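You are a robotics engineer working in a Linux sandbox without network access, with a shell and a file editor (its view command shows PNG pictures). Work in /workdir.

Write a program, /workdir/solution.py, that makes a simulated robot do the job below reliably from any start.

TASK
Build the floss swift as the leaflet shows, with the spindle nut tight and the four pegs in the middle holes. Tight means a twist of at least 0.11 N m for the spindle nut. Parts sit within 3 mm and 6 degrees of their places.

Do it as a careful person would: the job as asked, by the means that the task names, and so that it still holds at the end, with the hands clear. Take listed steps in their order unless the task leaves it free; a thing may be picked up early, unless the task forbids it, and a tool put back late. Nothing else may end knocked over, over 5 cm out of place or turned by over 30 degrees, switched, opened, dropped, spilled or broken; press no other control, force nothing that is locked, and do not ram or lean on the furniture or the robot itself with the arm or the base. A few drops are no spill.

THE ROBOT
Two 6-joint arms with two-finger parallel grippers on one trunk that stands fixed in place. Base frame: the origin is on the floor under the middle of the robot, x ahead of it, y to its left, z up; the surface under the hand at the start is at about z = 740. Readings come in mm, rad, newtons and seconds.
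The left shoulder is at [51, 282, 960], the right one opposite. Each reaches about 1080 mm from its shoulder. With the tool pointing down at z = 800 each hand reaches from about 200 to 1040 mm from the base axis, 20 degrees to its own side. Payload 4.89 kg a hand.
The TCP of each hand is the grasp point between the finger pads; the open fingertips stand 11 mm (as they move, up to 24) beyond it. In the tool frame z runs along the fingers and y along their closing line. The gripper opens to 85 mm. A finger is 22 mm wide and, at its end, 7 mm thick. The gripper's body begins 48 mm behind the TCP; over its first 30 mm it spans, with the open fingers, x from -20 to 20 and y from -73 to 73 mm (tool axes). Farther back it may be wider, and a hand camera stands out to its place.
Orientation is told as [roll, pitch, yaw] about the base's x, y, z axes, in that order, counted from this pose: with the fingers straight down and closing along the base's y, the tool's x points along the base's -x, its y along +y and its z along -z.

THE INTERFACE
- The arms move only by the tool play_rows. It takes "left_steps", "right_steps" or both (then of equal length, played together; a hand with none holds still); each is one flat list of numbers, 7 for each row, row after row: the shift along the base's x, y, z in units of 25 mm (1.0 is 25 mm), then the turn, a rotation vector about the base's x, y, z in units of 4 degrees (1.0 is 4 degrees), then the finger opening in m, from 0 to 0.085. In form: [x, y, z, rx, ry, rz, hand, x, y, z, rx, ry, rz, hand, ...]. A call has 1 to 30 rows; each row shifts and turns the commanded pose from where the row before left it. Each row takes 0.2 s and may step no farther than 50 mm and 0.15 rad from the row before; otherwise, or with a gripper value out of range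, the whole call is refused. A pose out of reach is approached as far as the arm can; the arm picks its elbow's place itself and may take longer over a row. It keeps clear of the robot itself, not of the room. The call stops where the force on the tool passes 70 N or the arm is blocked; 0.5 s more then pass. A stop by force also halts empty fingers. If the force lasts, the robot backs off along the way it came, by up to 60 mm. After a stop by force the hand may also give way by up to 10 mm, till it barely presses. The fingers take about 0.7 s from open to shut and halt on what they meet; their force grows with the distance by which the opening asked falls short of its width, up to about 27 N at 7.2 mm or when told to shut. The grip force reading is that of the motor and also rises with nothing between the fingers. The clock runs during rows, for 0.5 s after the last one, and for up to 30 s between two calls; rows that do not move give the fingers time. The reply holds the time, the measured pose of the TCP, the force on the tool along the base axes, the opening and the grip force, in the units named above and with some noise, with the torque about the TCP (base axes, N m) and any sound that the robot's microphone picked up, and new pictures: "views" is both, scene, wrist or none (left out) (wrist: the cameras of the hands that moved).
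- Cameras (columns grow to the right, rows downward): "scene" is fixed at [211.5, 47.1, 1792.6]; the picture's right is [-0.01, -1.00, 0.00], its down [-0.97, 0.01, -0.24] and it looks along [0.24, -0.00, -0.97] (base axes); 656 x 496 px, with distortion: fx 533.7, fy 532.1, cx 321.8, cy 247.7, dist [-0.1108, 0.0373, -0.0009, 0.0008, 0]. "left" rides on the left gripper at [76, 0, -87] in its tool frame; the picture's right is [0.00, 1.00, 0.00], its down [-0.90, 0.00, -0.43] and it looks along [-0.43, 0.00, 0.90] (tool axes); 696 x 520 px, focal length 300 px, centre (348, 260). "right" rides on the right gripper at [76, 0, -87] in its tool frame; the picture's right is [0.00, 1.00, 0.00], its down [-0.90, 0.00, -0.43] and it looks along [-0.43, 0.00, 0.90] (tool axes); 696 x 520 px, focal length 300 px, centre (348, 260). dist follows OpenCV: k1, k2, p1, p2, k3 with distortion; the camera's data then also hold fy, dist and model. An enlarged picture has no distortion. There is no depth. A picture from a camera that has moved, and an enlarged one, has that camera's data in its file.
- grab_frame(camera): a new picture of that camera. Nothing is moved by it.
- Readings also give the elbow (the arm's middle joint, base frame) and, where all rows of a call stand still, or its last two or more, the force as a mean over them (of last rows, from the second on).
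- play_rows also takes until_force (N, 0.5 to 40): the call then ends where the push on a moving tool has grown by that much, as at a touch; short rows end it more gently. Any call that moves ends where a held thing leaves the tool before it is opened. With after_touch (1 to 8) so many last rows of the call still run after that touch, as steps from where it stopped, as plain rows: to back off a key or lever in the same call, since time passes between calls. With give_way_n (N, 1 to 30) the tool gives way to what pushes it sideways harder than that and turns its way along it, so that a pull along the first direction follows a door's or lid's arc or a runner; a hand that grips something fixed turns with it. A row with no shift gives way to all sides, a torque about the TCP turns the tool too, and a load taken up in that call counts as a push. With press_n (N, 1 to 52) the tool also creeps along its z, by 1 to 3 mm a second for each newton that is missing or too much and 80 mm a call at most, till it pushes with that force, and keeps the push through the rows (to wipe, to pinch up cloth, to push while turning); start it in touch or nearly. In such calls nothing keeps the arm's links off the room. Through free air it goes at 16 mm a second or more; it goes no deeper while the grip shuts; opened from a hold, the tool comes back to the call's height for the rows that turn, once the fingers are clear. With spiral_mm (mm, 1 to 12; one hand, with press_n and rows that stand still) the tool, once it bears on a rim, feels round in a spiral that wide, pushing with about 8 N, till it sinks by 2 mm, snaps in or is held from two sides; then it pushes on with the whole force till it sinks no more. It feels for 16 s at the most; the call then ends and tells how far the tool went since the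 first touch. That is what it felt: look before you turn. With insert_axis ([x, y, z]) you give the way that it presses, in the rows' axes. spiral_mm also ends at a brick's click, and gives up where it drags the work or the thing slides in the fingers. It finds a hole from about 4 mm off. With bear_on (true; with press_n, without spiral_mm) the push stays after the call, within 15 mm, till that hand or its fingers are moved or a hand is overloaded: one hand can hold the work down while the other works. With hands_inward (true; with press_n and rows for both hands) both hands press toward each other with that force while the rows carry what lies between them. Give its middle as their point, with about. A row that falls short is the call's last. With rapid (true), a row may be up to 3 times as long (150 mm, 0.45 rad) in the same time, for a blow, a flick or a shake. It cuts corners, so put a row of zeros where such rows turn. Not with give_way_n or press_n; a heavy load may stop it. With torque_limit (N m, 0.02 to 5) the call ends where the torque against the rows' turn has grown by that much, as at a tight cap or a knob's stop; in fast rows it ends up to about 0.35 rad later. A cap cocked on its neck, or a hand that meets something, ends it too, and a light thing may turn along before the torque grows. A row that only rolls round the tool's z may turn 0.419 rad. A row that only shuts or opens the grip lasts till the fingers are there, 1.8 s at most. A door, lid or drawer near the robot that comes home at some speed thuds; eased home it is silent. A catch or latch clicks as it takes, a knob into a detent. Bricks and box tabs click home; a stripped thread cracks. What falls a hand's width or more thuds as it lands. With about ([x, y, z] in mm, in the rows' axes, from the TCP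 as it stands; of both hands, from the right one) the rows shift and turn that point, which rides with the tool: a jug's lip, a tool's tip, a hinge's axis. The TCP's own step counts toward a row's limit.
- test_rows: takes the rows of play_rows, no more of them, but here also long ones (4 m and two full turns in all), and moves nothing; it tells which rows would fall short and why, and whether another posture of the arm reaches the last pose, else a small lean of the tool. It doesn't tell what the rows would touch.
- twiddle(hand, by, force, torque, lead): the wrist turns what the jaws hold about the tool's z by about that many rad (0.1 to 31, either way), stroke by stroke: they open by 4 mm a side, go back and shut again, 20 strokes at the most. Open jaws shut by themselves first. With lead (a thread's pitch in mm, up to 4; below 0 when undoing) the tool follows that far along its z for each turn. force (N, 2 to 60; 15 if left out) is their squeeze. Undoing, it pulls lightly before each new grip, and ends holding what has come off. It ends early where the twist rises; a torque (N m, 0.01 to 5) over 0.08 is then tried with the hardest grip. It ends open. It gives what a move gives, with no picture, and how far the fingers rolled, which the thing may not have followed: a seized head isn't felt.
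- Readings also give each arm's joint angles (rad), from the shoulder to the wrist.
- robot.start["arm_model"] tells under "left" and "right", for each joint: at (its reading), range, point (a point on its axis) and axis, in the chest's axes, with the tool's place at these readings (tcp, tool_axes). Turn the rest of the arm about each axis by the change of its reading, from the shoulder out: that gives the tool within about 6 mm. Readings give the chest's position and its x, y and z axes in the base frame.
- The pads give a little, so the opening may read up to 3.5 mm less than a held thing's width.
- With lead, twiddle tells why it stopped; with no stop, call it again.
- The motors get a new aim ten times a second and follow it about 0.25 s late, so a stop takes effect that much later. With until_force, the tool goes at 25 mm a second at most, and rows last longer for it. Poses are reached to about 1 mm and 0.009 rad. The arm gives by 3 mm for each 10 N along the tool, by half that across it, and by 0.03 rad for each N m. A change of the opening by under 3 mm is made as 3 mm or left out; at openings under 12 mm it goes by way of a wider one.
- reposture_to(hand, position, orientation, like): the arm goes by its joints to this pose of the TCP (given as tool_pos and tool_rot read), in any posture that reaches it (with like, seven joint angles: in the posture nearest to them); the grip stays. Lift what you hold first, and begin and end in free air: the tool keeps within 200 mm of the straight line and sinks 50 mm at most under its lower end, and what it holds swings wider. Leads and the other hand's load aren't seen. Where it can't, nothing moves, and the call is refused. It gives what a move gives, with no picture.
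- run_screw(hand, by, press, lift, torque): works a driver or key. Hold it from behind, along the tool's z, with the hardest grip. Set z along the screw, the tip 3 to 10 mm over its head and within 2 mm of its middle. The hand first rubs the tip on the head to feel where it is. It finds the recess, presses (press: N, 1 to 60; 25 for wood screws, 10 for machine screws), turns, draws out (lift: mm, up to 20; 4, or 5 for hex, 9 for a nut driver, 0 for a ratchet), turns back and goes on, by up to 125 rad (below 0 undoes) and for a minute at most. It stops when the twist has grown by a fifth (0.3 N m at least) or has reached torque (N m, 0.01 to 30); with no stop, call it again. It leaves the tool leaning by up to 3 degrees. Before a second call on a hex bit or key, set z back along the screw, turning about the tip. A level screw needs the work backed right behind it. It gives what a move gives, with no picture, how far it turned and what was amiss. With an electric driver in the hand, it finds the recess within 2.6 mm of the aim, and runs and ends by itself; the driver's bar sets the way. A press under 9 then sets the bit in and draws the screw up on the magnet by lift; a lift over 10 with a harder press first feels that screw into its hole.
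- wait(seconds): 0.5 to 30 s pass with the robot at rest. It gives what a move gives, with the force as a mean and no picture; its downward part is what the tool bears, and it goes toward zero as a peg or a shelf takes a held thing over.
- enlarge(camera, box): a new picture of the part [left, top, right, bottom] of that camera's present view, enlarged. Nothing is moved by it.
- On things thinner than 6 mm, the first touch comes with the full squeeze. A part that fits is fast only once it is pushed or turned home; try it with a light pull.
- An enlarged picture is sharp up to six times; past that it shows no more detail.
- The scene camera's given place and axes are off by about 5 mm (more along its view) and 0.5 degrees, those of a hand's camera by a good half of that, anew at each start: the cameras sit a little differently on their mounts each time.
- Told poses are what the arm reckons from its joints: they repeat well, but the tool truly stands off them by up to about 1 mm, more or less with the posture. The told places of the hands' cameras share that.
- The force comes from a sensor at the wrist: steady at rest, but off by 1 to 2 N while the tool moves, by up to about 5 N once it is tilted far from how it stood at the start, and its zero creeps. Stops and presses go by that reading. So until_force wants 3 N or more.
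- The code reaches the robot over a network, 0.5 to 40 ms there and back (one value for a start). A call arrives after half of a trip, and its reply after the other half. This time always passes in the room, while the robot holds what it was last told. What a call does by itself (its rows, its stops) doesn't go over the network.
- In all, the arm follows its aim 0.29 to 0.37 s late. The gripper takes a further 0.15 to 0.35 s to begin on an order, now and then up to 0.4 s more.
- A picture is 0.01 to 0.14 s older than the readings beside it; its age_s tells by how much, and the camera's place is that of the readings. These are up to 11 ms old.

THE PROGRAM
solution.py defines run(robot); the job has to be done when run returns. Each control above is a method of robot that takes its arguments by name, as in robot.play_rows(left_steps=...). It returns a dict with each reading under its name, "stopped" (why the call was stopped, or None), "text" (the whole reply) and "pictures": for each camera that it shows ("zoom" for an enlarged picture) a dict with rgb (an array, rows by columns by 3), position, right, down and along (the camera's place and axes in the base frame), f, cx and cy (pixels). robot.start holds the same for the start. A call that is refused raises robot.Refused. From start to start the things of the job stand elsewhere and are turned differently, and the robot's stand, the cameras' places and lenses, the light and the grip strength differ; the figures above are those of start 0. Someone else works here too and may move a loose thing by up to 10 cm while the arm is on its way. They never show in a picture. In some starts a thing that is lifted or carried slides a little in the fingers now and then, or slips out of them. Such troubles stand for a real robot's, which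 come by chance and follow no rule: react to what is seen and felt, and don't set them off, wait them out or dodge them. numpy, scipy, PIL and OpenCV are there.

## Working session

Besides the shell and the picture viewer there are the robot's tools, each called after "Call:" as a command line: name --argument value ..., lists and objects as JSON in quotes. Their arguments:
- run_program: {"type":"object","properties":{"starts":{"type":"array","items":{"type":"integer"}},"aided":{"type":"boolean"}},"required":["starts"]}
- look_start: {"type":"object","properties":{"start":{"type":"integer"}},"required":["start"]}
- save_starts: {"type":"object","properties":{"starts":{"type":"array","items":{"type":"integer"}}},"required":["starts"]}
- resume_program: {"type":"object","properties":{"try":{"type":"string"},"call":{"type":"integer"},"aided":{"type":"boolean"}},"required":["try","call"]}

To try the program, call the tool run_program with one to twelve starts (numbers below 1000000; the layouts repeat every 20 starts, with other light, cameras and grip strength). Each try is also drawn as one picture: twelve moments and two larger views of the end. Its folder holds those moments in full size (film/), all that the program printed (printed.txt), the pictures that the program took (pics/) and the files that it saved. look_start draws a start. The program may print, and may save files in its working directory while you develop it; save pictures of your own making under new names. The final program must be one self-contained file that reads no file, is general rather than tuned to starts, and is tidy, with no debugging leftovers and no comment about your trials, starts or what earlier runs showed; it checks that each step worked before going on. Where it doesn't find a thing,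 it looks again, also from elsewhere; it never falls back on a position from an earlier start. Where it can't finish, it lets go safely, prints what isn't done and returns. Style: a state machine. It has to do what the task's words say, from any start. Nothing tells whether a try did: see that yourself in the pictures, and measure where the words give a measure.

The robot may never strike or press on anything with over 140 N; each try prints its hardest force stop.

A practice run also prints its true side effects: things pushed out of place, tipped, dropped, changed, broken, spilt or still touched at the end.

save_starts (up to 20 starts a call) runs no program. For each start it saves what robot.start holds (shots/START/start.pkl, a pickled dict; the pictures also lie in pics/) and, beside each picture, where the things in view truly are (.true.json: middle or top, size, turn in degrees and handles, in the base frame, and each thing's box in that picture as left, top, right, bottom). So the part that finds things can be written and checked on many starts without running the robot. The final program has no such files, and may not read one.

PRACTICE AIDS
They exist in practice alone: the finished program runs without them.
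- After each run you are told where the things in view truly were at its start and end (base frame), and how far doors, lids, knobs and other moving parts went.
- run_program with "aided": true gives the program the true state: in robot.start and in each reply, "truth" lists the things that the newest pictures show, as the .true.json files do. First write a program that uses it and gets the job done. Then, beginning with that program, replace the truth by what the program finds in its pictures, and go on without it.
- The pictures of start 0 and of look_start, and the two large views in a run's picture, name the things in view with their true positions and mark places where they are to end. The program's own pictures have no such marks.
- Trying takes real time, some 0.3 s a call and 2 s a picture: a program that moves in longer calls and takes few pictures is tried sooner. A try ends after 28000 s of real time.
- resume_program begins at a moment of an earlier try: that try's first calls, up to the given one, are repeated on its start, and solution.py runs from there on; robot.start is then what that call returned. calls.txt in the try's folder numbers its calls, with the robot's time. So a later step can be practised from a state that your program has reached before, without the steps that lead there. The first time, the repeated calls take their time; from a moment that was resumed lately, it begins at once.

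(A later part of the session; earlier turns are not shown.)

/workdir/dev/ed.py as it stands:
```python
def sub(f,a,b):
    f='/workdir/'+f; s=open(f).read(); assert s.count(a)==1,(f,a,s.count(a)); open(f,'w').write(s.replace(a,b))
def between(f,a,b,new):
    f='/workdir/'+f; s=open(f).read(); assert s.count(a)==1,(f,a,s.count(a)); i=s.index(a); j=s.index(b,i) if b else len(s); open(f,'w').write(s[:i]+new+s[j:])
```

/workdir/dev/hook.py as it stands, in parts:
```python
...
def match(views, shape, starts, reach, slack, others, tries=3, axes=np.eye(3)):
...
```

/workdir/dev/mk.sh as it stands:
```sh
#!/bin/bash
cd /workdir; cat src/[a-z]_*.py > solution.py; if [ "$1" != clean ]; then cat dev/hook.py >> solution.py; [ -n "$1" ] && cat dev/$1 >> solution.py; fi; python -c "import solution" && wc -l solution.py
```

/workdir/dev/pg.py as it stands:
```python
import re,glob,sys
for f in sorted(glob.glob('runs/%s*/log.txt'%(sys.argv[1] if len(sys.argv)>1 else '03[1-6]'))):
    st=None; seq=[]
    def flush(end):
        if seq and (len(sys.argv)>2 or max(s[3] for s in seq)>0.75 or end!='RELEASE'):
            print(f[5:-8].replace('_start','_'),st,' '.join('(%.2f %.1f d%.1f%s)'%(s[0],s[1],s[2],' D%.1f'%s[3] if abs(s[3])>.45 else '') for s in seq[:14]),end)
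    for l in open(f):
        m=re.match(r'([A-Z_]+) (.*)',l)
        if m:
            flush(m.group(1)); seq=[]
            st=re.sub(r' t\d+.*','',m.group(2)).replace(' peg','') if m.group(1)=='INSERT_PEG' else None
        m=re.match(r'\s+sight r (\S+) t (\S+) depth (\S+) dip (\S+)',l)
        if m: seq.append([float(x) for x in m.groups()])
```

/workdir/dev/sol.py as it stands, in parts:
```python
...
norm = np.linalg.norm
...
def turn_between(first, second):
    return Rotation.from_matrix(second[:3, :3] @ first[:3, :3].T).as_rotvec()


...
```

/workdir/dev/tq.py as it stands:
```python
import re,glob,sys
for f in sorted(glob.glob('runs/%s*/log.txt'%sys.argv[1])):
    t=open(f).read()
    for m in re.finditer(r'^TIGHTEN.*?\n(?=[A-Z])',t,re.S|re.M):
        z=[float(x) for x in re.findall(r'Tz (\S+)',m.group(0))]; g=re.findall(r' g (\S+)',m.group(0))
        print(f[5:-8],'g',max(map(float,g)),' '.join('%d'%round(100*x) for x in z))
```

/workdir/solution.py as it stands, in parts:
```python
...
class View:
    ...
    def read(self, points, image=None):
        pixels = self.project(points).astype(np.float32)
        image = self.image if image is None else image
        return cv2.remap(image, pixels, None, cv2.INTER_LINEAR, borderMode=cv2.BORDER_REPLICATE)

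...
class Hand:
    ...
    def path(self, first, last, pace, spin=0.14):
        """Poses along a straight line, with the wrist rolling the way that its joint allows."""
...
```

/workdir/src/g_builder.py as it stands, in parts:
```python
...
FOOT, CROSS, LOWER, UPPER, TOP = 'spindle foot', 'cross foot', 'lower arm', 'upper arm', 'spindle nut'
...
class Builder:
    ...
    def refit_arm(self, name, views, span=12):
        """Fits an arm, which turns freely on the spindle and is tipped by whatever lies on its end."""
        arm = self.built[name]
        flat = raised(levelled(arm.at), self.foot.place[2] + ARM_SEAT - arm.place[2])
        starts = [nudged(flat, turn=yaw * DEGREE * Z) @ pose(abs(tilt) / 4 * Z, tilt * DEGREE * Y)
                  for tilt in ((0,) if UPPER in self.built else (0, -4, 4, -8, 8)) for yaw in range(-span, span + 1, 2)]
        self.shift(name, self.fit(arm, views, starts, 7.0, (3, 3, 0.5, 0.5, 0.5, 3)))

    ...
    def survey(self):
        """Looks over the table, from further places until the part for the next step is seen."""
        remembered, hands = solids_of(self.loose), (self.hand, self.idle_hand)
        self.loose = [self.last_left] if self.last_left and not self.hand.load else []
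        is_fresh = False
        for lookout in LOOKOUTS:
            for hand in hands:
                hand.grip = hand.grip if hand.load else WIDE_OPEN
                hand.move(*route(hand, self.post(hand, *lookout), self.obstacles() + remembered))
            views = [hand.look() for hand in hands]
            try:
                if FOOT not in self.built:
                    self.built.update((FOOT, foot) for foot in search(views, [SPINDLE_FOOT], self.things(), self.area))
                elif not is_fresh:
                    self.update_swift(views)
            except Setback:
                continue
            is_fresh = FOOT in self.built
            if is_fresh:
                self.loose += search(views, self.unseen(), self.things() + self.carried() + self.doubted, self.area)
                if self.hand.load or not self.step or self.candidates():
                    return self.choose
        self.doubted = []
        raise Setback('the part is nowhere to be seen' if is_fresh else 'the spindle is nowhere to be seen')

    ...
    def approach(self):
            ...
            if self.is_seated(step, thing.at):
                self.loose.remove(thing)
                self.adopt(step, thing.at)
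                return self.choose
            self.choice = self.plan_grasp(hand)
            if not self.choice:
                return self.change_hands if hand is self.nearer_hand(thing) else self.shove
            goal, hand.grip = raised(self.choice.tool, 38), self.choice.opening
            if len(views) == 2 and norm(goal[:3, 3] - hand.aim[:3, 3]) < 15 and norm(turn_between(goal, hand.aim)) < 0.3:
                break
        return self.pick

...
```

```bash
cd /workdir; cat > dev/t.py <<'E'
import sys; sys.path.insert(0,'dev')
from ed import *
g='src/g_builder.py'
sub(g,"""        self.loose = [self.last_left] if self.last_left and not self.hand.load else []
""","""        if not self.hand.load:
            self.loose = [self.last_left] if self.last_left else []
""")
sub(g,"""                  for tilt in ((0,) if UPPER in self.built else (0, -4, 4, -8, 8)) for yaw in range(-span, span + 1, 2)]
""","""                  for tilt in tilts for yaw in range(-span, span + 1, 2)]
""")
sub(g,"""        arm = self.built[name]
        flat =""","""        arm, tilts = self.built[name], (0,) if UPPER in self.built else (0, -4, 4, -8, 8)
        flat =""")
E
python dev/t.py; dev/mk.sh clean; awk 'length>120{print FILENAME": "FNR": "length}' src/*.py; python -m pyflakes solution.py 2>&1 | head; python - <<'E'
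import ast,re,collections
s=open('/workdir/solution.py').read()
t=ast.parse(s)
names=collections.Counter(re.findall(r'[A-Za-z_]\w*',s))
for n in ast.walk(t):
    if isinstance(n,(ast.FunctionDef,ast.ClassDef)) and names[n.name]<2: print('unused',n.name)
    if isinstance(n,ast.Name) and isinstance(n.ctx,ast.Store) and names[n.id]<2: print('unused var',n.id)
E
```

```text
1786 solution.py
src/g_builder.py: 344: 121
python3.13: No module named pyflakes
unused __add__
unused __iter__
```

```bash
cd /workdir; cat > dev/t.py <<'E'
import sys; sys.path.insert(0,'dev')
from ed import *
g='src/g_builder.py'
sub(g,"""            if len(views) == 2 and norm(goal[:3, 3] - hand.aim[:3, 3]) < 15 and norm(turn_between(goal, hand.aim)) < 0.3:
                break
""","""            is_over = norm(goal[:3, 3] - hand.aim[:3, 3]) < 15 and norm(turn_between(goal, hand.aim)) < 0.3
            if is_over and len(views) == 2:
                break
""")
E
python dev/t.py; dev/mk.sh; cp -r src dev/src_050; df -h /workdir | tail -1; du -sh runs
```

```text
1866 solution.py
/dev/vda        252G   11G   71G  14% /
9.4G	runs
```

Call:
run_program --starts '[300,301,302,303,304,305,306,307,308,309]' --aided true

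```text
start 300: the program ran to its end; ended at 577 s after 476 calls; force stops 0; side effects: none; picture: runs/050_start300/film.png
truly, at the start (base frame, mm): cross foot middle [495.0, 295.0, 758.0], turned 0.0 degrees; wooden hub middle [538.0, -267.0, 764.0], turned -32.0 degrees; nylon washer middle [490.0, -175.0, 760.0], turned -90.0 degrees; nylon washer middle [570.0, -175.0, 760.0], turned -90.0 degrees; swift arm middle [503.0, 365.0, 757.0], turned 0.0 degrees; swift arm middle [503.0, 430.0, 757.0], turned 0.0 degrees; swift peg middle [405.0, -95.0, 790.0], turned -90.0 degrees; swift peg middle [465.0, -95.0, 790.0], turned -90.0 degrees; swift peg middle [525.0, -95.0, 790.0], turned -90.0 degrees; swift peg middle [585.0, -95.0, 790.0], turned -90.0 degrees; spindle nut middle [391.0, -141.0, 756.0], turned -129.0 degrees; spindle foot middle [500.0, 100.0, 791.0], turned -90.0 degrees; floss swift board middle [495.0, 100.0, 752.0], turned -90.0 degrees; swift leaflet middle [819.0, 166.0, 873.0], turned -85.0 degrees
truly, at the end (base frame, mm): cross foot middle [500.0, 100.0, 758.0], turned 0.0 degrees; wooden hub middle [501.0, 100.0, 782.0], turned -31.0 degrees; nylon washer middle [500.0, 100.0, 820.0], turned -90.0 degrees; swift arm middle [501.0, 100.0, 810.0], turned 90.0 degrees; swift arm middle [500.0, 100.0, 810.0], turned 0.0 degrees; swift peg middle [402.0, 100.0, 843.0], turned -180.0 degrees; swift peg middle [501.0, 198.0, 843.0], turned -90.0 degrees; swift peg middle [500.0, 2.0, 843.0], turned -90.0 degrees; swift peg middle [598.0, 100.0, 843.0], turned 180.0 degrees; spindle nut middle [500.0, 100.0, 831.0], turned -175.0 degrees; folded teal t-shirt middle [540.0, -625.0, 771.0], turned -89.0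 degrees; folded teal t-shirt middle [550.0, -621.0, 750.0], turned -91.0 degrees
The floss swift is built.

start 301: the program ran to its end; ended at 520 s after 429 calls; force stops 0; side effects: none; picture: runs/050_start301/film.png
truly, at the start (base frame, mm): cross foot middle [495.0, 245.0, 758.0], turned 0.0 degrees; wooden hub middle [466.0, -316.0, 764.0], turned -82.0 degrees; nylon washer middle [490.0, -225.0, 760.0], turned -90.0 degrees; nylon washer middle [570.0, -225.0, 760.0], turned -90.0 degrees; swift arm middle [503.0, 315.0, 757.0], turned 0.0 degrees; swift arm middle [503.0, 380.0, 757.0], turned 0.0 degrees; swift peg middle [405.0, -145.0, 790.0], turned -90.0 degrees; swift peg middle [465.0, -145.0, 790.0], turned -90.0 degrees; swift peg middle [525.0, -145.0, 790.0], turned -90.0 degrees; swift peg middle [585.0, -145.0, 790.0], turned -90.0 degrees; spindle nut middle [391.0, -345.0, 747.0], turned 63.0 degrees; spindle foot middle [500.0, 50.0, 791.0], turned -90.0 degrees; floss swift board middle [495.0, 50.0, 752.0], turned -90.0 degrees; swift leaflet middle [815.0, 101.0, 873.0], turned -76.0 degrees; teal t-shirt middle [915.0, -505.0, 768.0], its own corners (two of the hem, then the upper outer ends) [[852.0, -487.0, 742.0], [881.0, -575.0, 742.0], [911.0, -602.0, 741.0], [871.0, -423.0, 741.0]], the middle of its top edge [1015.0, -527.0, 742.0], 20% lying open
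truly, at the end (base frame, mm): cross foot middle [501.0, 51.0, 758.0], turned 0.0 degrees; wooden hub middle [501.0, 51.0, 782.0], turned -82.0 degrees; nylon washer middle [501.0, 51.0, 820.0], turned -92.0 degrees; swift arm middle [501.0, 51.0, 810.0], turned 90.0 degrees; swift arm middle [501.0, 51.0, 810.0], turned 0.0 degrees; swift peg middle [403.0, 51.0, 843.0], turned -179.0 degrees; swift peg middle [501.0, 149.0, 843.0], turned -90.0 degrees; swift peg middle [501.0, -47.0, 843.0], turned -90.0 degrees; swift peg middle [599.0, 51.0, 843.0], turned -180.0 degrees; spindle nut middle [501.0, 51.0, 831.0], turned -12.0 degrees; folded teal t-shirt middle [540.0, -674.0, 771.0], turned -89.0 degrees; folded teal t-shirt middle [550.0, -670.0, 750.0], turned -91.0 degrees
The floss swift is built.

start 302: the program ran to its end; ended at 536 s after 456 calls; force stops 0; side effects: none; picture: runs/050_start302/film.png
truly, at the start (base frame, mm): cross foot middle [395.0, 295.0, 758.0], turned 0.0 degrees; wooden hub middle [425.0, -232.0, 764.0], turned -17.0 degrees; nylon washer middle [390.0, -175.0, 760.0], turned -90.0 degrees; nylon washer middle [470.0, -175.0, 760.0], turned -90.0 degrees; swift arm middle [403.0, 365.0, 757.0], turned 0.0 degrees; swift arm middle [403.0, 430.0, 757.0], turned 0.0 degrees; swift peg middle [305.0, -95.0, 790.0], turned -90.0 degrees; swift peg middle [365.0, -95.0, 790.0], turned -90.0 degrees; swift peg middle [425.0, -95.0, 790.0], turned -90.0 degrees; swift peg middle [485.0, -95.0, 790.0], turned -90.0 degrees; spindle nut middle [333.0, -177.0, 756.0], turned 54.0 degrees; teal t-shirt middle [815.0, -456.0, 768.0], its own corners (two of the hem, then the upper outer ends) [[752.0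, -438.0, 742.0], [781.0, -525.0, 742.0], [811.0, -552.0, 741.0], [771.0, -374.0, 741.0]], the middle of its top edge [915.0, -477.0, 742.0], 20% lying open; swift leaflet middle [734.0, 79.0, 873.0], turned -81.0 degrees; spindle foot middle [400.0, 100.0, 791.0], turned -90.0 degrees; floss swift board middle [395.0, 100.0, 752.0], turned -90.0 degrees
truly, at the end (base frame, mm): cross foot middle [399.0, 100.0, 758.0], turned 0.0 degrees; wooden hub middle [400.0, 100.0, 782.0], turned -14.0 degrees; nylon washer middle [399.0, 100.0, 820.0], turned -94.0 degrees; swift arm middle [399.0, 100.0, 810.0], turned -89.0 degrees; swift arm middle [399.0, 100.0, 810.0], turned 1.0 degrees; swift peg middle [301.0, 99.0, 843.0], turned -180.0 degrees; swift peg middle [398.0, 198.0, 843.0], turned -90.0 degrees; swift peg middle [401.0, 2.0, 843.0], turned -89.0 degrees; swift peg middle [497.0, 102.0, 843.0], turned -180.0 degrees; spindle nut middle [400.0, 100.0, 831.0], turned 58.0 degrees; folded teal t-shirt middle [440.0, -625.0, 771.0], turned -89.0 degrees; folded teal t-shirt middle [450.0, -621.0, 750.0], turned -91.0 degrees
The floss swift is built.

start 303: the program ran to its end; ended at 543 s after 455 calls; force stops 0; side effects: none; picture: runs/050_start303/film.png
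truly, at the start (base frame, mm): cross foot middle [545.0, 195.0, 758.0], turned 0.0 degrees; wooden hub middle [488.0, -389.0, 759.0], turned 83.0 degrees; nylon washer middle [540.0, -275.0, 760.0], turned -90.0 degrees; nylon washer middle [620.0, -275.0, 760.0], turned -90.0 degrees; swift arm middle [553.0, 265.0, 757.0], turned 0.0 degrees; swift arm middle [553.0, 330.0, 757.0], turned 0.0 degrees; swift peg middle [455.0, -195.0, 790.0], turned -90.0 degrees; swift peg middle [515.0, -195.0, 790.0], turned -90.0 degrees; swift peg middle [575.0, -195.0, 790.0], turned -90.0 degrees; swift peg middle [635.0, -195.0, 790.0], turned -90.0 degrees; spindle nut middle [395.0, -254.0, 756.0], turned 48.0 degrees; spindle foot middle [550.0, 0.0, 791.0], turned -90.0 degrees; floss swift board middle [545.0, 0.0, 752.0], turned -90.0 degrees; swift leaflet middle [873.0, -25.0, 873.0], turned -106.0 degrees
truly, at the end (base frame, mm): cross foot middle [551.0, 0.0, 758.0], turned -1.0 degrees; wooden hub middle [551.0, 0.0, 782.0], turned 156.0 degrees; nylon washer middle [551.0, 0.0, 820.0], turned -92.0 degrees; swift arm middle [551.0, 0.0, 810.0], turned 89.0 degrees; swift arm middle [551.0, 0.0, 810.0], turned -1.0 degrees; swift peg middle [453.0, 2.0, 843.0], turned -1.0 degrees; swift peg middle [552.0, 98.0, 843.0], turned -75.0 degrees; swift peg middle [550.0, -98.0, 843.0], turned -82.0 degrees; swift peg middle [649.0, -2.0, 843.0], turned -1.0 degrees; spindle nut middle [551.0, 0.0, 831.0], turned 46.0 degrees; folded teal t-shirt middle [590.0, -724.0, 771.0], turned -89.0 degrees; folded teal t-shirt middle [600.0, -720.0, 750.0], turned -91.0 degrees
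The floss swift is built.

start 304: the program ran to its end; ended at 572 s after 476 calls; force stops 0; side effects: none; picture: runs/050_start304/film.png
truly, at the start (base frame, mm): cross foot middle [545.0, 195.0, 758.0], turned 0.0 degrees; wooden hub middle [477.0, -387.0, 760.0], turned 73.0 degrees; nylon washer middle [540.0, -275.0, 760.0], turned -90.0 degrees; nylon washer middle [620.0, -275.0, 760.0], turned -90.0 degrees; swift arm middle [553.0, 265.0, 757.0], turned 0.0 degrees; swift arm middle [553.0, 330.0, 757.0], turned 0.0 degrees; swift peg middle [455.0, -195.0, 790.0], turned -90.0 degrees; swift peg middle [515.0, -195.0, 790.0], turned -90.0 degrees; swift peg middle [575.0, -195.0, 790.0], turned -90.0 degrees; swift peg middle [635.0, -195.0, 790.0], turned -90.0 degrees; spindle nut middle [397.0, -278.0, 756.0], turned 171.0 degrees; spindle foot middle [550.0, 0.0, 791.0], turned -90.0 degrees; floss swift board middle [545.0, 0.0, 752.0], turned -90.0 degrees
truly, at the end (base frame, mm): cross foot middle [551.0, 1.0, 758.0], turned -1.0 degrees; wooden hub middle [551.0, 1.0, 782.0], turned -17.0 degrees; nylon washer middle [551.0, 0.0, 820.0], turned -91.0 degrees; swift arm middle [551.0, 0.0, 810.0], turned -91.0 degrees; swift arm middle [551.0, 0.0, 810.0], turned -1.0 degrees; swift peg middle [453.0, 1.0, 843.0], turned -1.0 degrees; swift peg middle [552.0, 98.0, 843.0], turned -88.0 degrees; swift peg middle [550.0, -98.0, 843.0], turned -90.0 degrees; swift peg middle [649.0, -1.0, 843.0], turned 0.0 degrees; spindle nut middle [551.0, 1.0, 831.0], turned 169.0 degrees; folded teal t-shirt middle [590.0, -724.0, 771.0], turned -89.0 degrees; folded teal t-shirt middle [600.0, -720.0, 750.0], turned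 -91.0 degrees
The floss swift is built.

start 305: the program ran to its end; ended at 525 s after 444 calls; force stops 0; side effects: none; picture: runs/050_start305/film.png
truly, at the start (base frame, mm): cross foot middle [595.0, 295.0, 758.0], turned 0.0 degrees; wooden hub middle [465.0, -155.0, 764.0], turned -143.0 degrees; nylon washer middle [590.0, -175.0, 760.0], turned -90.0 degrees; nylon washer middle [670.0, -175.0, 760.0], turned -90.0 degrees; swift arm middle [603.0, 365.0, 757.0], turned 0.0 degrees; swift arm middle [603.0, 430.0, 757.0], turned 0.0 degrees; swift peg middle [505.0, -95.0, 790.0], turned -90.0 degrees; swift peg middle [565.0, -95.0, 790.0], turned -90.0 degrees; swift peg middle [625.0, -95.0, 790.0], turned -90.0 degrees; swift peg middle [685.0, -95.0, 790.0], turned -90.0 degrees; spindle nut middle [455.0, -277.0, 751.0], turned 6.0 degrees; spindle foot middle [600.0, 100.0, 791.0], turned -90.0 degrees; floss swift board middle [595.0, 100.0, 752.0], turned -90.0 degrees
truly, at the end (base frame, mm): cross foot middle [602.0, 101.0, 758.0], turned -1.0 degrees; wooden hub middle [602.0, 101.0, 782.0], turned -146.0 degrees; nylon washer middle [602.0, 101.0, 820.0], turned -94.0 degrees; swift arm middle [602.0, 101.0, 810.0], turned -91.0 degrees; swift arm middle [602.0, 100.0, 810.0], turned -1.0 degrees; swift peg middle [504.0, 103.0, 843.0], turned -2.0 degrees; swift peg middle [604.0, 199.0, 843.0], turned -91.0 degrees; swift peg middle [600.0, 2.0, 843.0], turned -91.0 degrees; swift peg middle [700.0, 98.0, 843.0], turned -2.0 degrees; spindle nut middle [602.0, 101.0, 831.0], turned 98.0 degrees; folded teal t-shirt middle [640.0, -625.0, 771.0], turned -89.0 degrees; folded teal t-shirt middle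 [650.0, -621.0, 750.0], turned -91.0 degrees
The floss swift is built.

start 306: the program ran to its end; ended at 566 s after 488 calls; force stops 0; side effects: none; picture: runs/050_start306/film.png
truly, at the start (base frame, mm): cross foot middle [545.0, 145.0, 758.0], turned 0.0 degrees; wooden hub middle [501.0, -386.0, 764.0], turned -48.0 degrees; nylon washer middle [540.0, -325.0, 760.0], turned -90.0 degrees; nylon washer middle [620.0, -325.0, 760.0], turned -90.0 degrees; swift arm middle [553.0, 215.0, 757.0], turned 0.0 degrees; swift arm middle [553.0, 280.0, 757.0], turned 0.0 degrees; swift peg middle [455.0, -245.0, 790.0], turned -90.0 degrees; swift peg middle [515.0, -245.0, 790.0], turned -90.0 degrees; swift peg middle [575.0, -245.0, 790.0], turned -90.0 degrees; swift peg middle [635.0, -245.0, 790.0], turned -90.0 degrees; spindle nut middle [414.0, -441.0, 747.0], turned 166.0 degrees; spindle foot middle [550.0, -50.0, 791.0], turned -90.0 degrees; floss swift board middle [545.0, -50.0, 752.0], turned -90.0 degrees; swift leaflet middle [881.0, -63.0, 873.0], turned -96.0 degrees
truly, at the end (base frame, mm): cross foot middle [551.0, -50.0, 758.0], turned -1.0 degrees; wooden hub middle [551.0, -50.0, 782.0], turned -52.0 degrees; nylon washer middle [551.0, -50.0, 820.0], turned -103.0 degrees; swift arm middle [551.0, -50.0, 810.0], turned -91.0 degrees; swift arm middle [551.0, -50.0, 810.0], turned -1.0 degrees; swift peg middle [453.0, -48.0, 843.0], turned -1.0 degrees; swift peg middle [553.0, 48.0, 843.0], turned -88.0 degrees; swift peg middle [549.0, -148.0, 843.0], turned -91.0 degrees; swift peg middle [649.0, -52.0, 843.0], turned -1.0 degrees; spindle nut middle [551.0, -50.0, 831.0], turned -105.0 degrees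; folded teal t-shirt middle [590.0, -774.0, 771.0], turned -89.0 degrees; folded teal t-shirt middle [600.0, -770.0, 750.0], turned -91.0 degrees
The floss swift is built.

start 307: the program ran to its end; ended at 582 s after 510 calls; force stops 0; side effects: none; picture: runs/050_start307/film.png
truly, at the start (base frame, mm): cross foot middle [595.0, 145.0, 758.0], turned 0.0 degrees; wooden hub middle [761.0, -342.0, 761.0], turned -101.0 degrees; nylon washer middle [590.0, -325.0, 760.0], turned -90.0 degrees; nylon washer middle [670.0, -325.0, 760.0], turned -90.0 degrees; swift arm middle [603.0, 215.0, 757.0], turned 0.0 degrees; swift arm middle [603.0, 280.0, 757.0], turned 0.0 degrees; swift peg middle [505.0, -245.0, 790.0], turned -90.0 degrees; swift peg middle [565.0, -245.0, 790.0], turned -90.0 degrees; swift peg middle [625.0, -245.0, 790.0], turned -90.0 degrees; swift peg middle [685.0, -245.0, 790.0], turned -90.0 degrees; spindle nut middle [520.0, -400.0, 756.0], turned 81.0 degrees; spindle foot middle [600.0, -50.0, 791.0], turned -90.0 degrees; floss swift board middle [595.0, -50.0, 752.0], turned -90.0 degrees; swift leaflet middle [907.0, 16.0, 873.0], turned -80.0 degrees
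truly, at the end (base frame, mm): cross foot middle [600.0, -50.0, 758.0], turned 0.0 degrees; wooden hub middle [600.0, -50.0, 782.0], turned -103.0 degrees; nylon washer middle [600.0, -50.0, 820.0], turned -90.0 degrees; swift arm middle [600.0, -50.0, 810.0], turned 90.0 degrees; swift arm middle [600.0, -50.0, 810.0], turned 1.0 degrees; swift peg middle [502.0, -51.0, 843.0], turned 1.0 degrees; swift peg middle [599.0, 48.0, 843.0], turned -90.0 degrees; swift peg middle [601.0, -148.0, 843.0], turned -89.0 degrees; swift peg middle [698.0, -48.0, 843.0], turned -179.0 degrees; spindle nut middle [600.0, -50.0, 831.0], turned 80.0 degrees; folded teal t-shirt middle [640.0, -774.0, 771.0], turned -89.0 degrees; folded teal t-shirt middle [650.0, -770.0, 750.0], turned -91.0 degrees
The floss swift is built.

start 308: the program ran to its end; ended at 582 s after 495 calls; force stops 0; side effects: none; picture: runs/050_start308/film.png
truly, at the start (base frame, mm): cross foot middle [545.0, 245.0, 758.0], turned 0.0 degrees; wooden hub middle [556.0, -309.0, 764.0], turned -90.0 degrees; nylon washer middle [540.0, -225.0, 760.0], turned -90.0 degrees; nylon washer middle [620.0, -225.0, 760.0], turned -90.0 degrees; swift arm middle [553.0, 315.0, 757.0], turned 0.0 degrees; swift arm middle [553.0, 380.0, 757.0], turned 0.0 degrees; swift peg middle [455.0, -145.0, 790.0], turned -90.0 degrees; swift peg middle [515.0, -145.0, 790.0], turned -90.0 degrees; swift peg middle [575.0, -145.0, 790.0], turned -90.0 degrees; swift peg middle [635.0, -145.0, 790.0], turned -90.0 degrees; spindle nut middle [452.0, -328.0, 751.0], turned -46.0 degrees; spindle foot middle [550.0, 50.0, 791.0], turned -90.0 degrees; floss swift board middle [545.0, 50.0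, 752.0], turned -90.0 degrees; teal t-shirt middle [965.0, -505.0, 768.0], its own corners (two of the hem, then the upper outer ends) [[902.0, -487.0, 742.0], [931.0, -575.0, 742.0], [961.0, -602.0, 741.0], [921.0, -423.0, 741.0]], the middle of its top edge [1065.0, -527.0, 742.0], 20% lying open; folded teal t-shirt middle [590.0, -674.0, 771.0], turned -89.0 degrees; folded teal t-shirt middle [600.0, -670.0, 750.0], turned -91.0 degrees
truly, at the end (base frame, mm): cross foot middle [551.0, 50.0, 758.0], turned 0.0 degrees; wooden hub middle [551.0, 50.0, 782.0], turned -89.0 degrees; nylon washer middle [551.0, 50.0, 820.0], turned -90.0 degrees; swift arm middle [551.0, 50.0, 810.0], turned 90.0 degrees; swift arm middle [551.0, 50.0, 810.0], turned 0.0 degrees; swift peg middle [453.0, 50.0, 843.0], turned -180.0 degrees; swift peg middle [551.0, 148.0, 843.0], turned -90.0 degrees; swift peg middle [551.0, -48.0, 843.0], turned -88.0 degrees; swift peg middle [649.0, 50.0, 843.0], turned -179.0 degrees; spindle nut middle [551.0, 50.0, 831.0], turned 32.0 degrees; folded teal t-shirt middle [590.0, -674.0, 771.0], turned -89.0 degrees; folded teal t-shirt middle [600.0, -670.0, 750.0], turned -91.0 degrees
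upper arm: stopped in row 5 (left hand): the held thing left the tool; the commanded pose is now the measured one
The floss swift is built.

start 309: the program ran to its end; ended at 539 s after 442 calls; force stops 0; side effects: none; picture: runs/050_start309/film.png
truly, at the start (base frame, mm): cross foot middle [445.0, 245.0, 758.0], turned 0.0 degrees; wooden hub middle [594.0, -231.0, 764.0], turned -92.0 degrees; nylon washer middle [440.0, -225.0, 760.0], turned -90.0 degrees; nylon washer middle [520.0, -225.0, 760.0], turned -90.0 degrees; swift arm middle [453.0, 315.0, 757.0], turned 0.0 degrees; swift arm middle [453.0, 380.0, 757.0], turned 0.0 degrees; swift peg middle [355.0, -145.0, 790.0], turned -90.0 degrees; swift peg middle [415.0, -145.0, 790.0], turned -90.0 degrees; swift peg middle [475.0, -145.0, 790.0], turned -90.0 degrees; swift peg middle [535.0, -145.0, 790.0], turned -90.0 degrees; spindle nut middle [373.0, -296.0, 756.0], turned 141.0 degrees; spindle foot middle [450.0, 50.0, 791.0], turned -90.0 degrees; swift leaflet middle [765.0, 89.0, 873.0], turned -98.0 degrees; floss swift board middle [445.0, 50.0, 752.0], turned -90.0 degrees
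truly, at the end (base frame, mm): cross foot middle [450.0, 50.0, 758.0], turned 0.0 degrees; wooden hub middle [450.0, 50.0, 782.0], turned -92.0 degrees; nylon washer middle [451.0, 50.0, 820.0], turned -91.0 degrees; swift arm middle [451.0, 50.0, 810.0], turned -91.0 degrees; swift arm middle [451.0, 50.0, 810.0], turned -1.0 degrees; swift peg middle [353.0, 51.0, 843.0], turned -14.0 degrees; swift peg middle [451.0, 148.0, 843.0], turned -78.0 degrees; swift peg middle [449.0, -48.0, 843.0], turned -90.0 degrees; swift peg middle [549.0, 49.0, 843.0], turned 0.0 degrees; spindle nut middle [450.0, 50.0, 831.0], turned 144.0 degrees; folded teal t-shirt middle [490.0, -675.0, 771.0], turned -89.0 degrees; folded teal t-shirt middle [500.0, -671.0, 750.0], turned -91.0 degrees
lower arm: stopped in row 12 (left hand): the held thing left the tool; the commanded pose is now the measured one
The floss swift is built.
```

```bash
cd /workdir; ls runs | tail -3; python dev/tq.py 050; python dev/pg.py 050 | tail -30; grep -h SETBACK runs/050_*/log.txt
```

```text
050_start307
050_start308
050_start309
050_start300 g 34.6 -1 -1 -1 -1 -1 1 1 2 2 1 4 3 6 10 12 14 18 19 22 13
050_start301 g 35.2 0 1 1 1 1 3 2 2 3 1 4 7 9 12 16 17 18 21 20 28 10
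050_start302 g 45.5 3 2 1 1 0 4 4 3 2 3 4 7 9 11 14 17 20 20 11
050_start303 g 40.5 -2 -2 -2 0 -1 2 1 2 2 1 1 4 8 9 6 11 17 18 18 19 24 4
050_start304 g 31.2 -1 -2 -1 1 1 3 3 1 2 3 3 4 8 10 12 16 18 21 20 25 2
050_start305 g 36.5 -1 2 -1 0 -1 2 4 1 2 2 3 5 8 9 10 13 16 19 19 20 29 11
050_start306 g 38.6 -1 -1 0 1 1 2 3 3 3 3 3 3 5 7 9 13 17 20 18 20 17 10 13 22 1
050_start307 g 37.2 1 1 0 1 0 4 5 3 2 3 3 5 8 12 12 18 17 22 20 9
050_start308 g 39.4 1 1 -1 1 1 1 0 1 4 4 1 4 7 9 13 15 20 21 26 14
050_start309 g 38.4 0 -1 -1 0 0 1 2 2 2 2 2 3 7 11 13 16 19 20 9
SETBACK stopped in row 5 (left hand): the held thing left the tool; the commanded pose is now the measured one
SETBACK stopped in row 12 (left hand): the held thing left the tool; the commanded pose is now the measured one
```

```bash
cd /workdir; python - <<'E'
import glob,re,collections,numpy as np
D=collections.defaultdict(list)
for f in sorted(glob.glob('runs/050_*/log.txt')):
    st=''
    for l in open(f):
        m=re.match(r'([A-Z_]+) \(',l)
        if m: st=m.group(1)
        m=re.match(r'\s+m(\d+) (.*?) v \[(.*?)\] merit ([\d.]+) seen (\d+)',l)
        if m: D[st,m.group(2),len(m.group(3).split(','))].append((float(m.group(4)),f[5:17],m.group(1)))
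for k,v in sorted(D.items()):
    v.sort(); print(k,len(v),'min',v[0],'p10 %.2f med %.2f'%(v[len(v)//10][0],v[len(v)//2][0]))
E
python - <<'E'
import glob,re,numpy as np
for f in sorted(glob.glob('/workdir/runs/050_*/log.txt')):
    F=[(np.linalg.norm(list(map(float,m.group(2).split()))),m.group(1)) for m in re.finditer(r' c(\d+) t.*? F \[(.*?)\]',open(f).read())]
    print(f[14:26],'max force %.1f at c%s'%max(F))
E
```

```text
('ALIGN', 'arm', 1) 20 min (0.74, '050_start306', '23') p10 0.76 med 0.79
('ALIGN', 'arm', 2) 70 min (0.91, '050_start307', '24') p10 0.93 med 0.95
('ALIGN', 'cross foot', 1) 10 min (0.69, '050_start306', '3') p10 0.71 med 0.74
('ALIGN', 'feet', 2) 50 min (0.62, '050_start304', '30') p10 0.66 med 0.84
('ALIGN', 'hub', 1) 10 min (0.76, '050_start304', '8') p10 0.79 med 0.80
('ALIGN', 'peg', 1) 40 min (0.77, '050_start305', '64') p10 0.80 med 0.82
('ALIGN', 'spindle foot', 2) 10 min (0.74, '050_start307', '4') p10 0.75 med 0.83
('ALIGN', 'spindle nut', 1) 10 min (0.65, '050_start300', '35') p10 0.66 med 0.68
('ALIGN', 'washer', 1) 20 min (0.75, '050_start300', '14') p10 0.75 med 0.78
('APPROACH', 'arm', 1) 22 min (0.13, '050_start308', '26') p10 0.78 med 0.88
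('APPROACH', 'arm', 2) 22 min (0.8, '050_start307', '17') p10 0.87 med 0.91
('APPROACH', 'cross foot', 1) 10 min (0.72, '050_start306', '1') p10 0.79 med 0.83
('APPROACH', 'cross foot', 2) 10 min (0.82, '050_start305', '2') p10 0.83 med 0.87
('APPROACH', 'hub', 1) 10 min (0.75, '050_start304', '6') p10 0.77 med 0.79
('APPROACH', 'hub', 2) 12 min (0.76, '050_start302', '7') p10 0.78 med 0.84
('APPROACH', 'peg', 1) 40 min (0.76, '050_start304', '45') p10 0.77 med 0.79
('APPROACH', 'peg', 2) 40 min (0.81, '050_start304', '101') p10 0.82 med 0.84
('APPROACH', 'spindle nut', 1) 10 min (0.72, '050_start300', '33') p10 0.73 med 0.74
('APPROACH', 'spindle nut', 2) 11 min (0.79, '050_start306', '34') p10 0.79 med 0.82
('APPROACH', 'washer', 1) 20 min (0.73, '050_start302', '11') p10 0.76 med 0.80
('APPROACH', 'washer', 2) 23 min (0.83, '050_start305', '12') p10 0.85 med 0.88
('INSERT_PEG', 'arm', 2) 275 min (0.89, '050_start305', '69') p10 0.92 med 0.94
('INSERT_PEG', 'peg', 1) 275 min (0.72, '050_start302', '114') p10 0.73 med 0.78
('RELEASE', 'arm', 1) 20 min (0.86, '050_start306', '20') p10 0.88 med 0.90
('RELEASE', 'cross foot', 1) 10 min (0.79, '050_start306', '5') p10 0.79 med 0.82
('RELEASE', 'hub', 1) 10 min (0.79, '050_start304', '10') p10 0.80 med 0.82
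('RELEASE', 'peg', 1) 40 min (0.74, '050_start304', '99') p10 0.77 med 0.79
('RELEASE', 'spindle nut', 1) 10 min (0.65, '050_start308', '42') p10 0.67 med 0.70
('RELEASE', 'washer', 1) 20 min (0.74, '050_start304', '15') p10 0.77 med 0.80
('SURVEY', 'arm', 2) 21 min (0.75, '050_start303', '40') p10 0.88 med 0.91
('SURVEY', 'feet', 2) 22 min (0.54, '050_start306', '120') p10 0.61 med 0.77
('SURVEY', 'peg', 2) 80 min (0.08, '050_start302', '41') p10 0.11 med 0.79
('THREAD', 'spindle nut', 1) 3 min (0.67, '050_start304', '37') p10 0.67 med 0.68
050_start300 max force 12.1 at c242
050_start301 max force 12.5 at c190
050_start302 max force 13.0 at c243
050_start303 max force 12.9 at c197
050_start304 max force 12.6 at c194
050_start305 max force 11.9 at c212
050_start306 max force 13.9 at c217
050_start307 max force 11.9 at c249
050_start308 max force 12.8 at c226
050_start309 max force 12.8 at c217
```

```bash
cd /workdir; grep -ho 'heard.*' runs/050_*/log.txt | sort | uniq -c | sort -rn | head; dev/mk.sh clean; awk 'length>120{print FNR": "length}' solution.py; grep -n -i -E 'truth|open\(|pickle|debug|trial|start [0-9]|todo|earlier' solution.py; grep -n '#' solution.py | cut -c1-150; cp solution.py dev/clean_051.py; md5sum solution.py
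```

```text
      1 heard: thud
1787 solution.py
14:# ---------------------------------------------------------------------------------- geometry
178:# ------------------------------------------------------------------------------------ models
290:ARM_SEAT, SHOULDER, TIP = 52.0, 66.0, 75.0          # heights on the spindle, from the middle of its foot
291:PEG_HOLE = 98.0                     # from the spindle to an arm's middle hole
298:NUT_TWIN = pose(4 * Z) @ OVER       # the nut the other way up, with its head's face in the same place
360:# ------------------------------------------------------------------------------------ vision
565:# ----------------------------------------------------------------------------------- finding
732:# ------------------------------------------------------------------------------------- hands
736:ROLL_LIMIT = 2.75                   # of the last joint, to either side
737:BRISK, CARRYING, CREEPING = 45.0, 18.0, 3.0         # mm a row
738:TOUCH = 4.0                         # N
913:# ---------------------------------------------------------------------------------- planning
916:AMPLE = 5.0                         # mm of room that are as good as any more
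1092:# ----------------------------------------------------------------------------------- the job
1109:SURE = 0.52                         # merit of a fit that is believed
1110:PATIENCE = 20                       # setbacks in one step before the job is given up
1111:THREAD = 6.0                        # how far the nut runs down, at 1 mm a turn
1112:BEARING = 4.5                       # how far the hand pushes down on the nut to keep the swift still
1113:SNUG, TIGHT, TIGHT_ENOUGH = 0.1, 0.2, (0.175, 0.16, 0.135)      # N m
1114:PEG_BIAS = 0.15                     # how far outward of its hole's middle a peg is aimed
1115:PEG_STAGES = (1.1, 3.6, 6.0, 9.8, PEG_STEM - 0.2)               # depths at which a peg is looked at
1125:        self.hand = self.left                   # the one at work
1127:        self.room = self.area = TABLE           # what to keep clear of; where parts may lie
1129:        self.thing = None                       # the part that is to be taken next
1130:        self.last_left = None                   # a part that was left somewhere, unconfirmed
1131:        self.choice = None                      # the planned grasp or placing
1132:        self.depth = 0.0                        # how far the load goes in
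1133:        self.run_down = 0.0                     # turns that the nut has been given
1134:        self.shoves = 0                         # given to parts for the present step
1151:    # What is known
1211:    # Keeping that up to date
1301:    # Ways
1341:    # States: finding things
1406:    # States: taking a part
1547:    # States: fitting a part
1669:    # States: the nut
1736:    # States: finishing
a45664e7de4085e85214c5a781c0f362  solution.py
```

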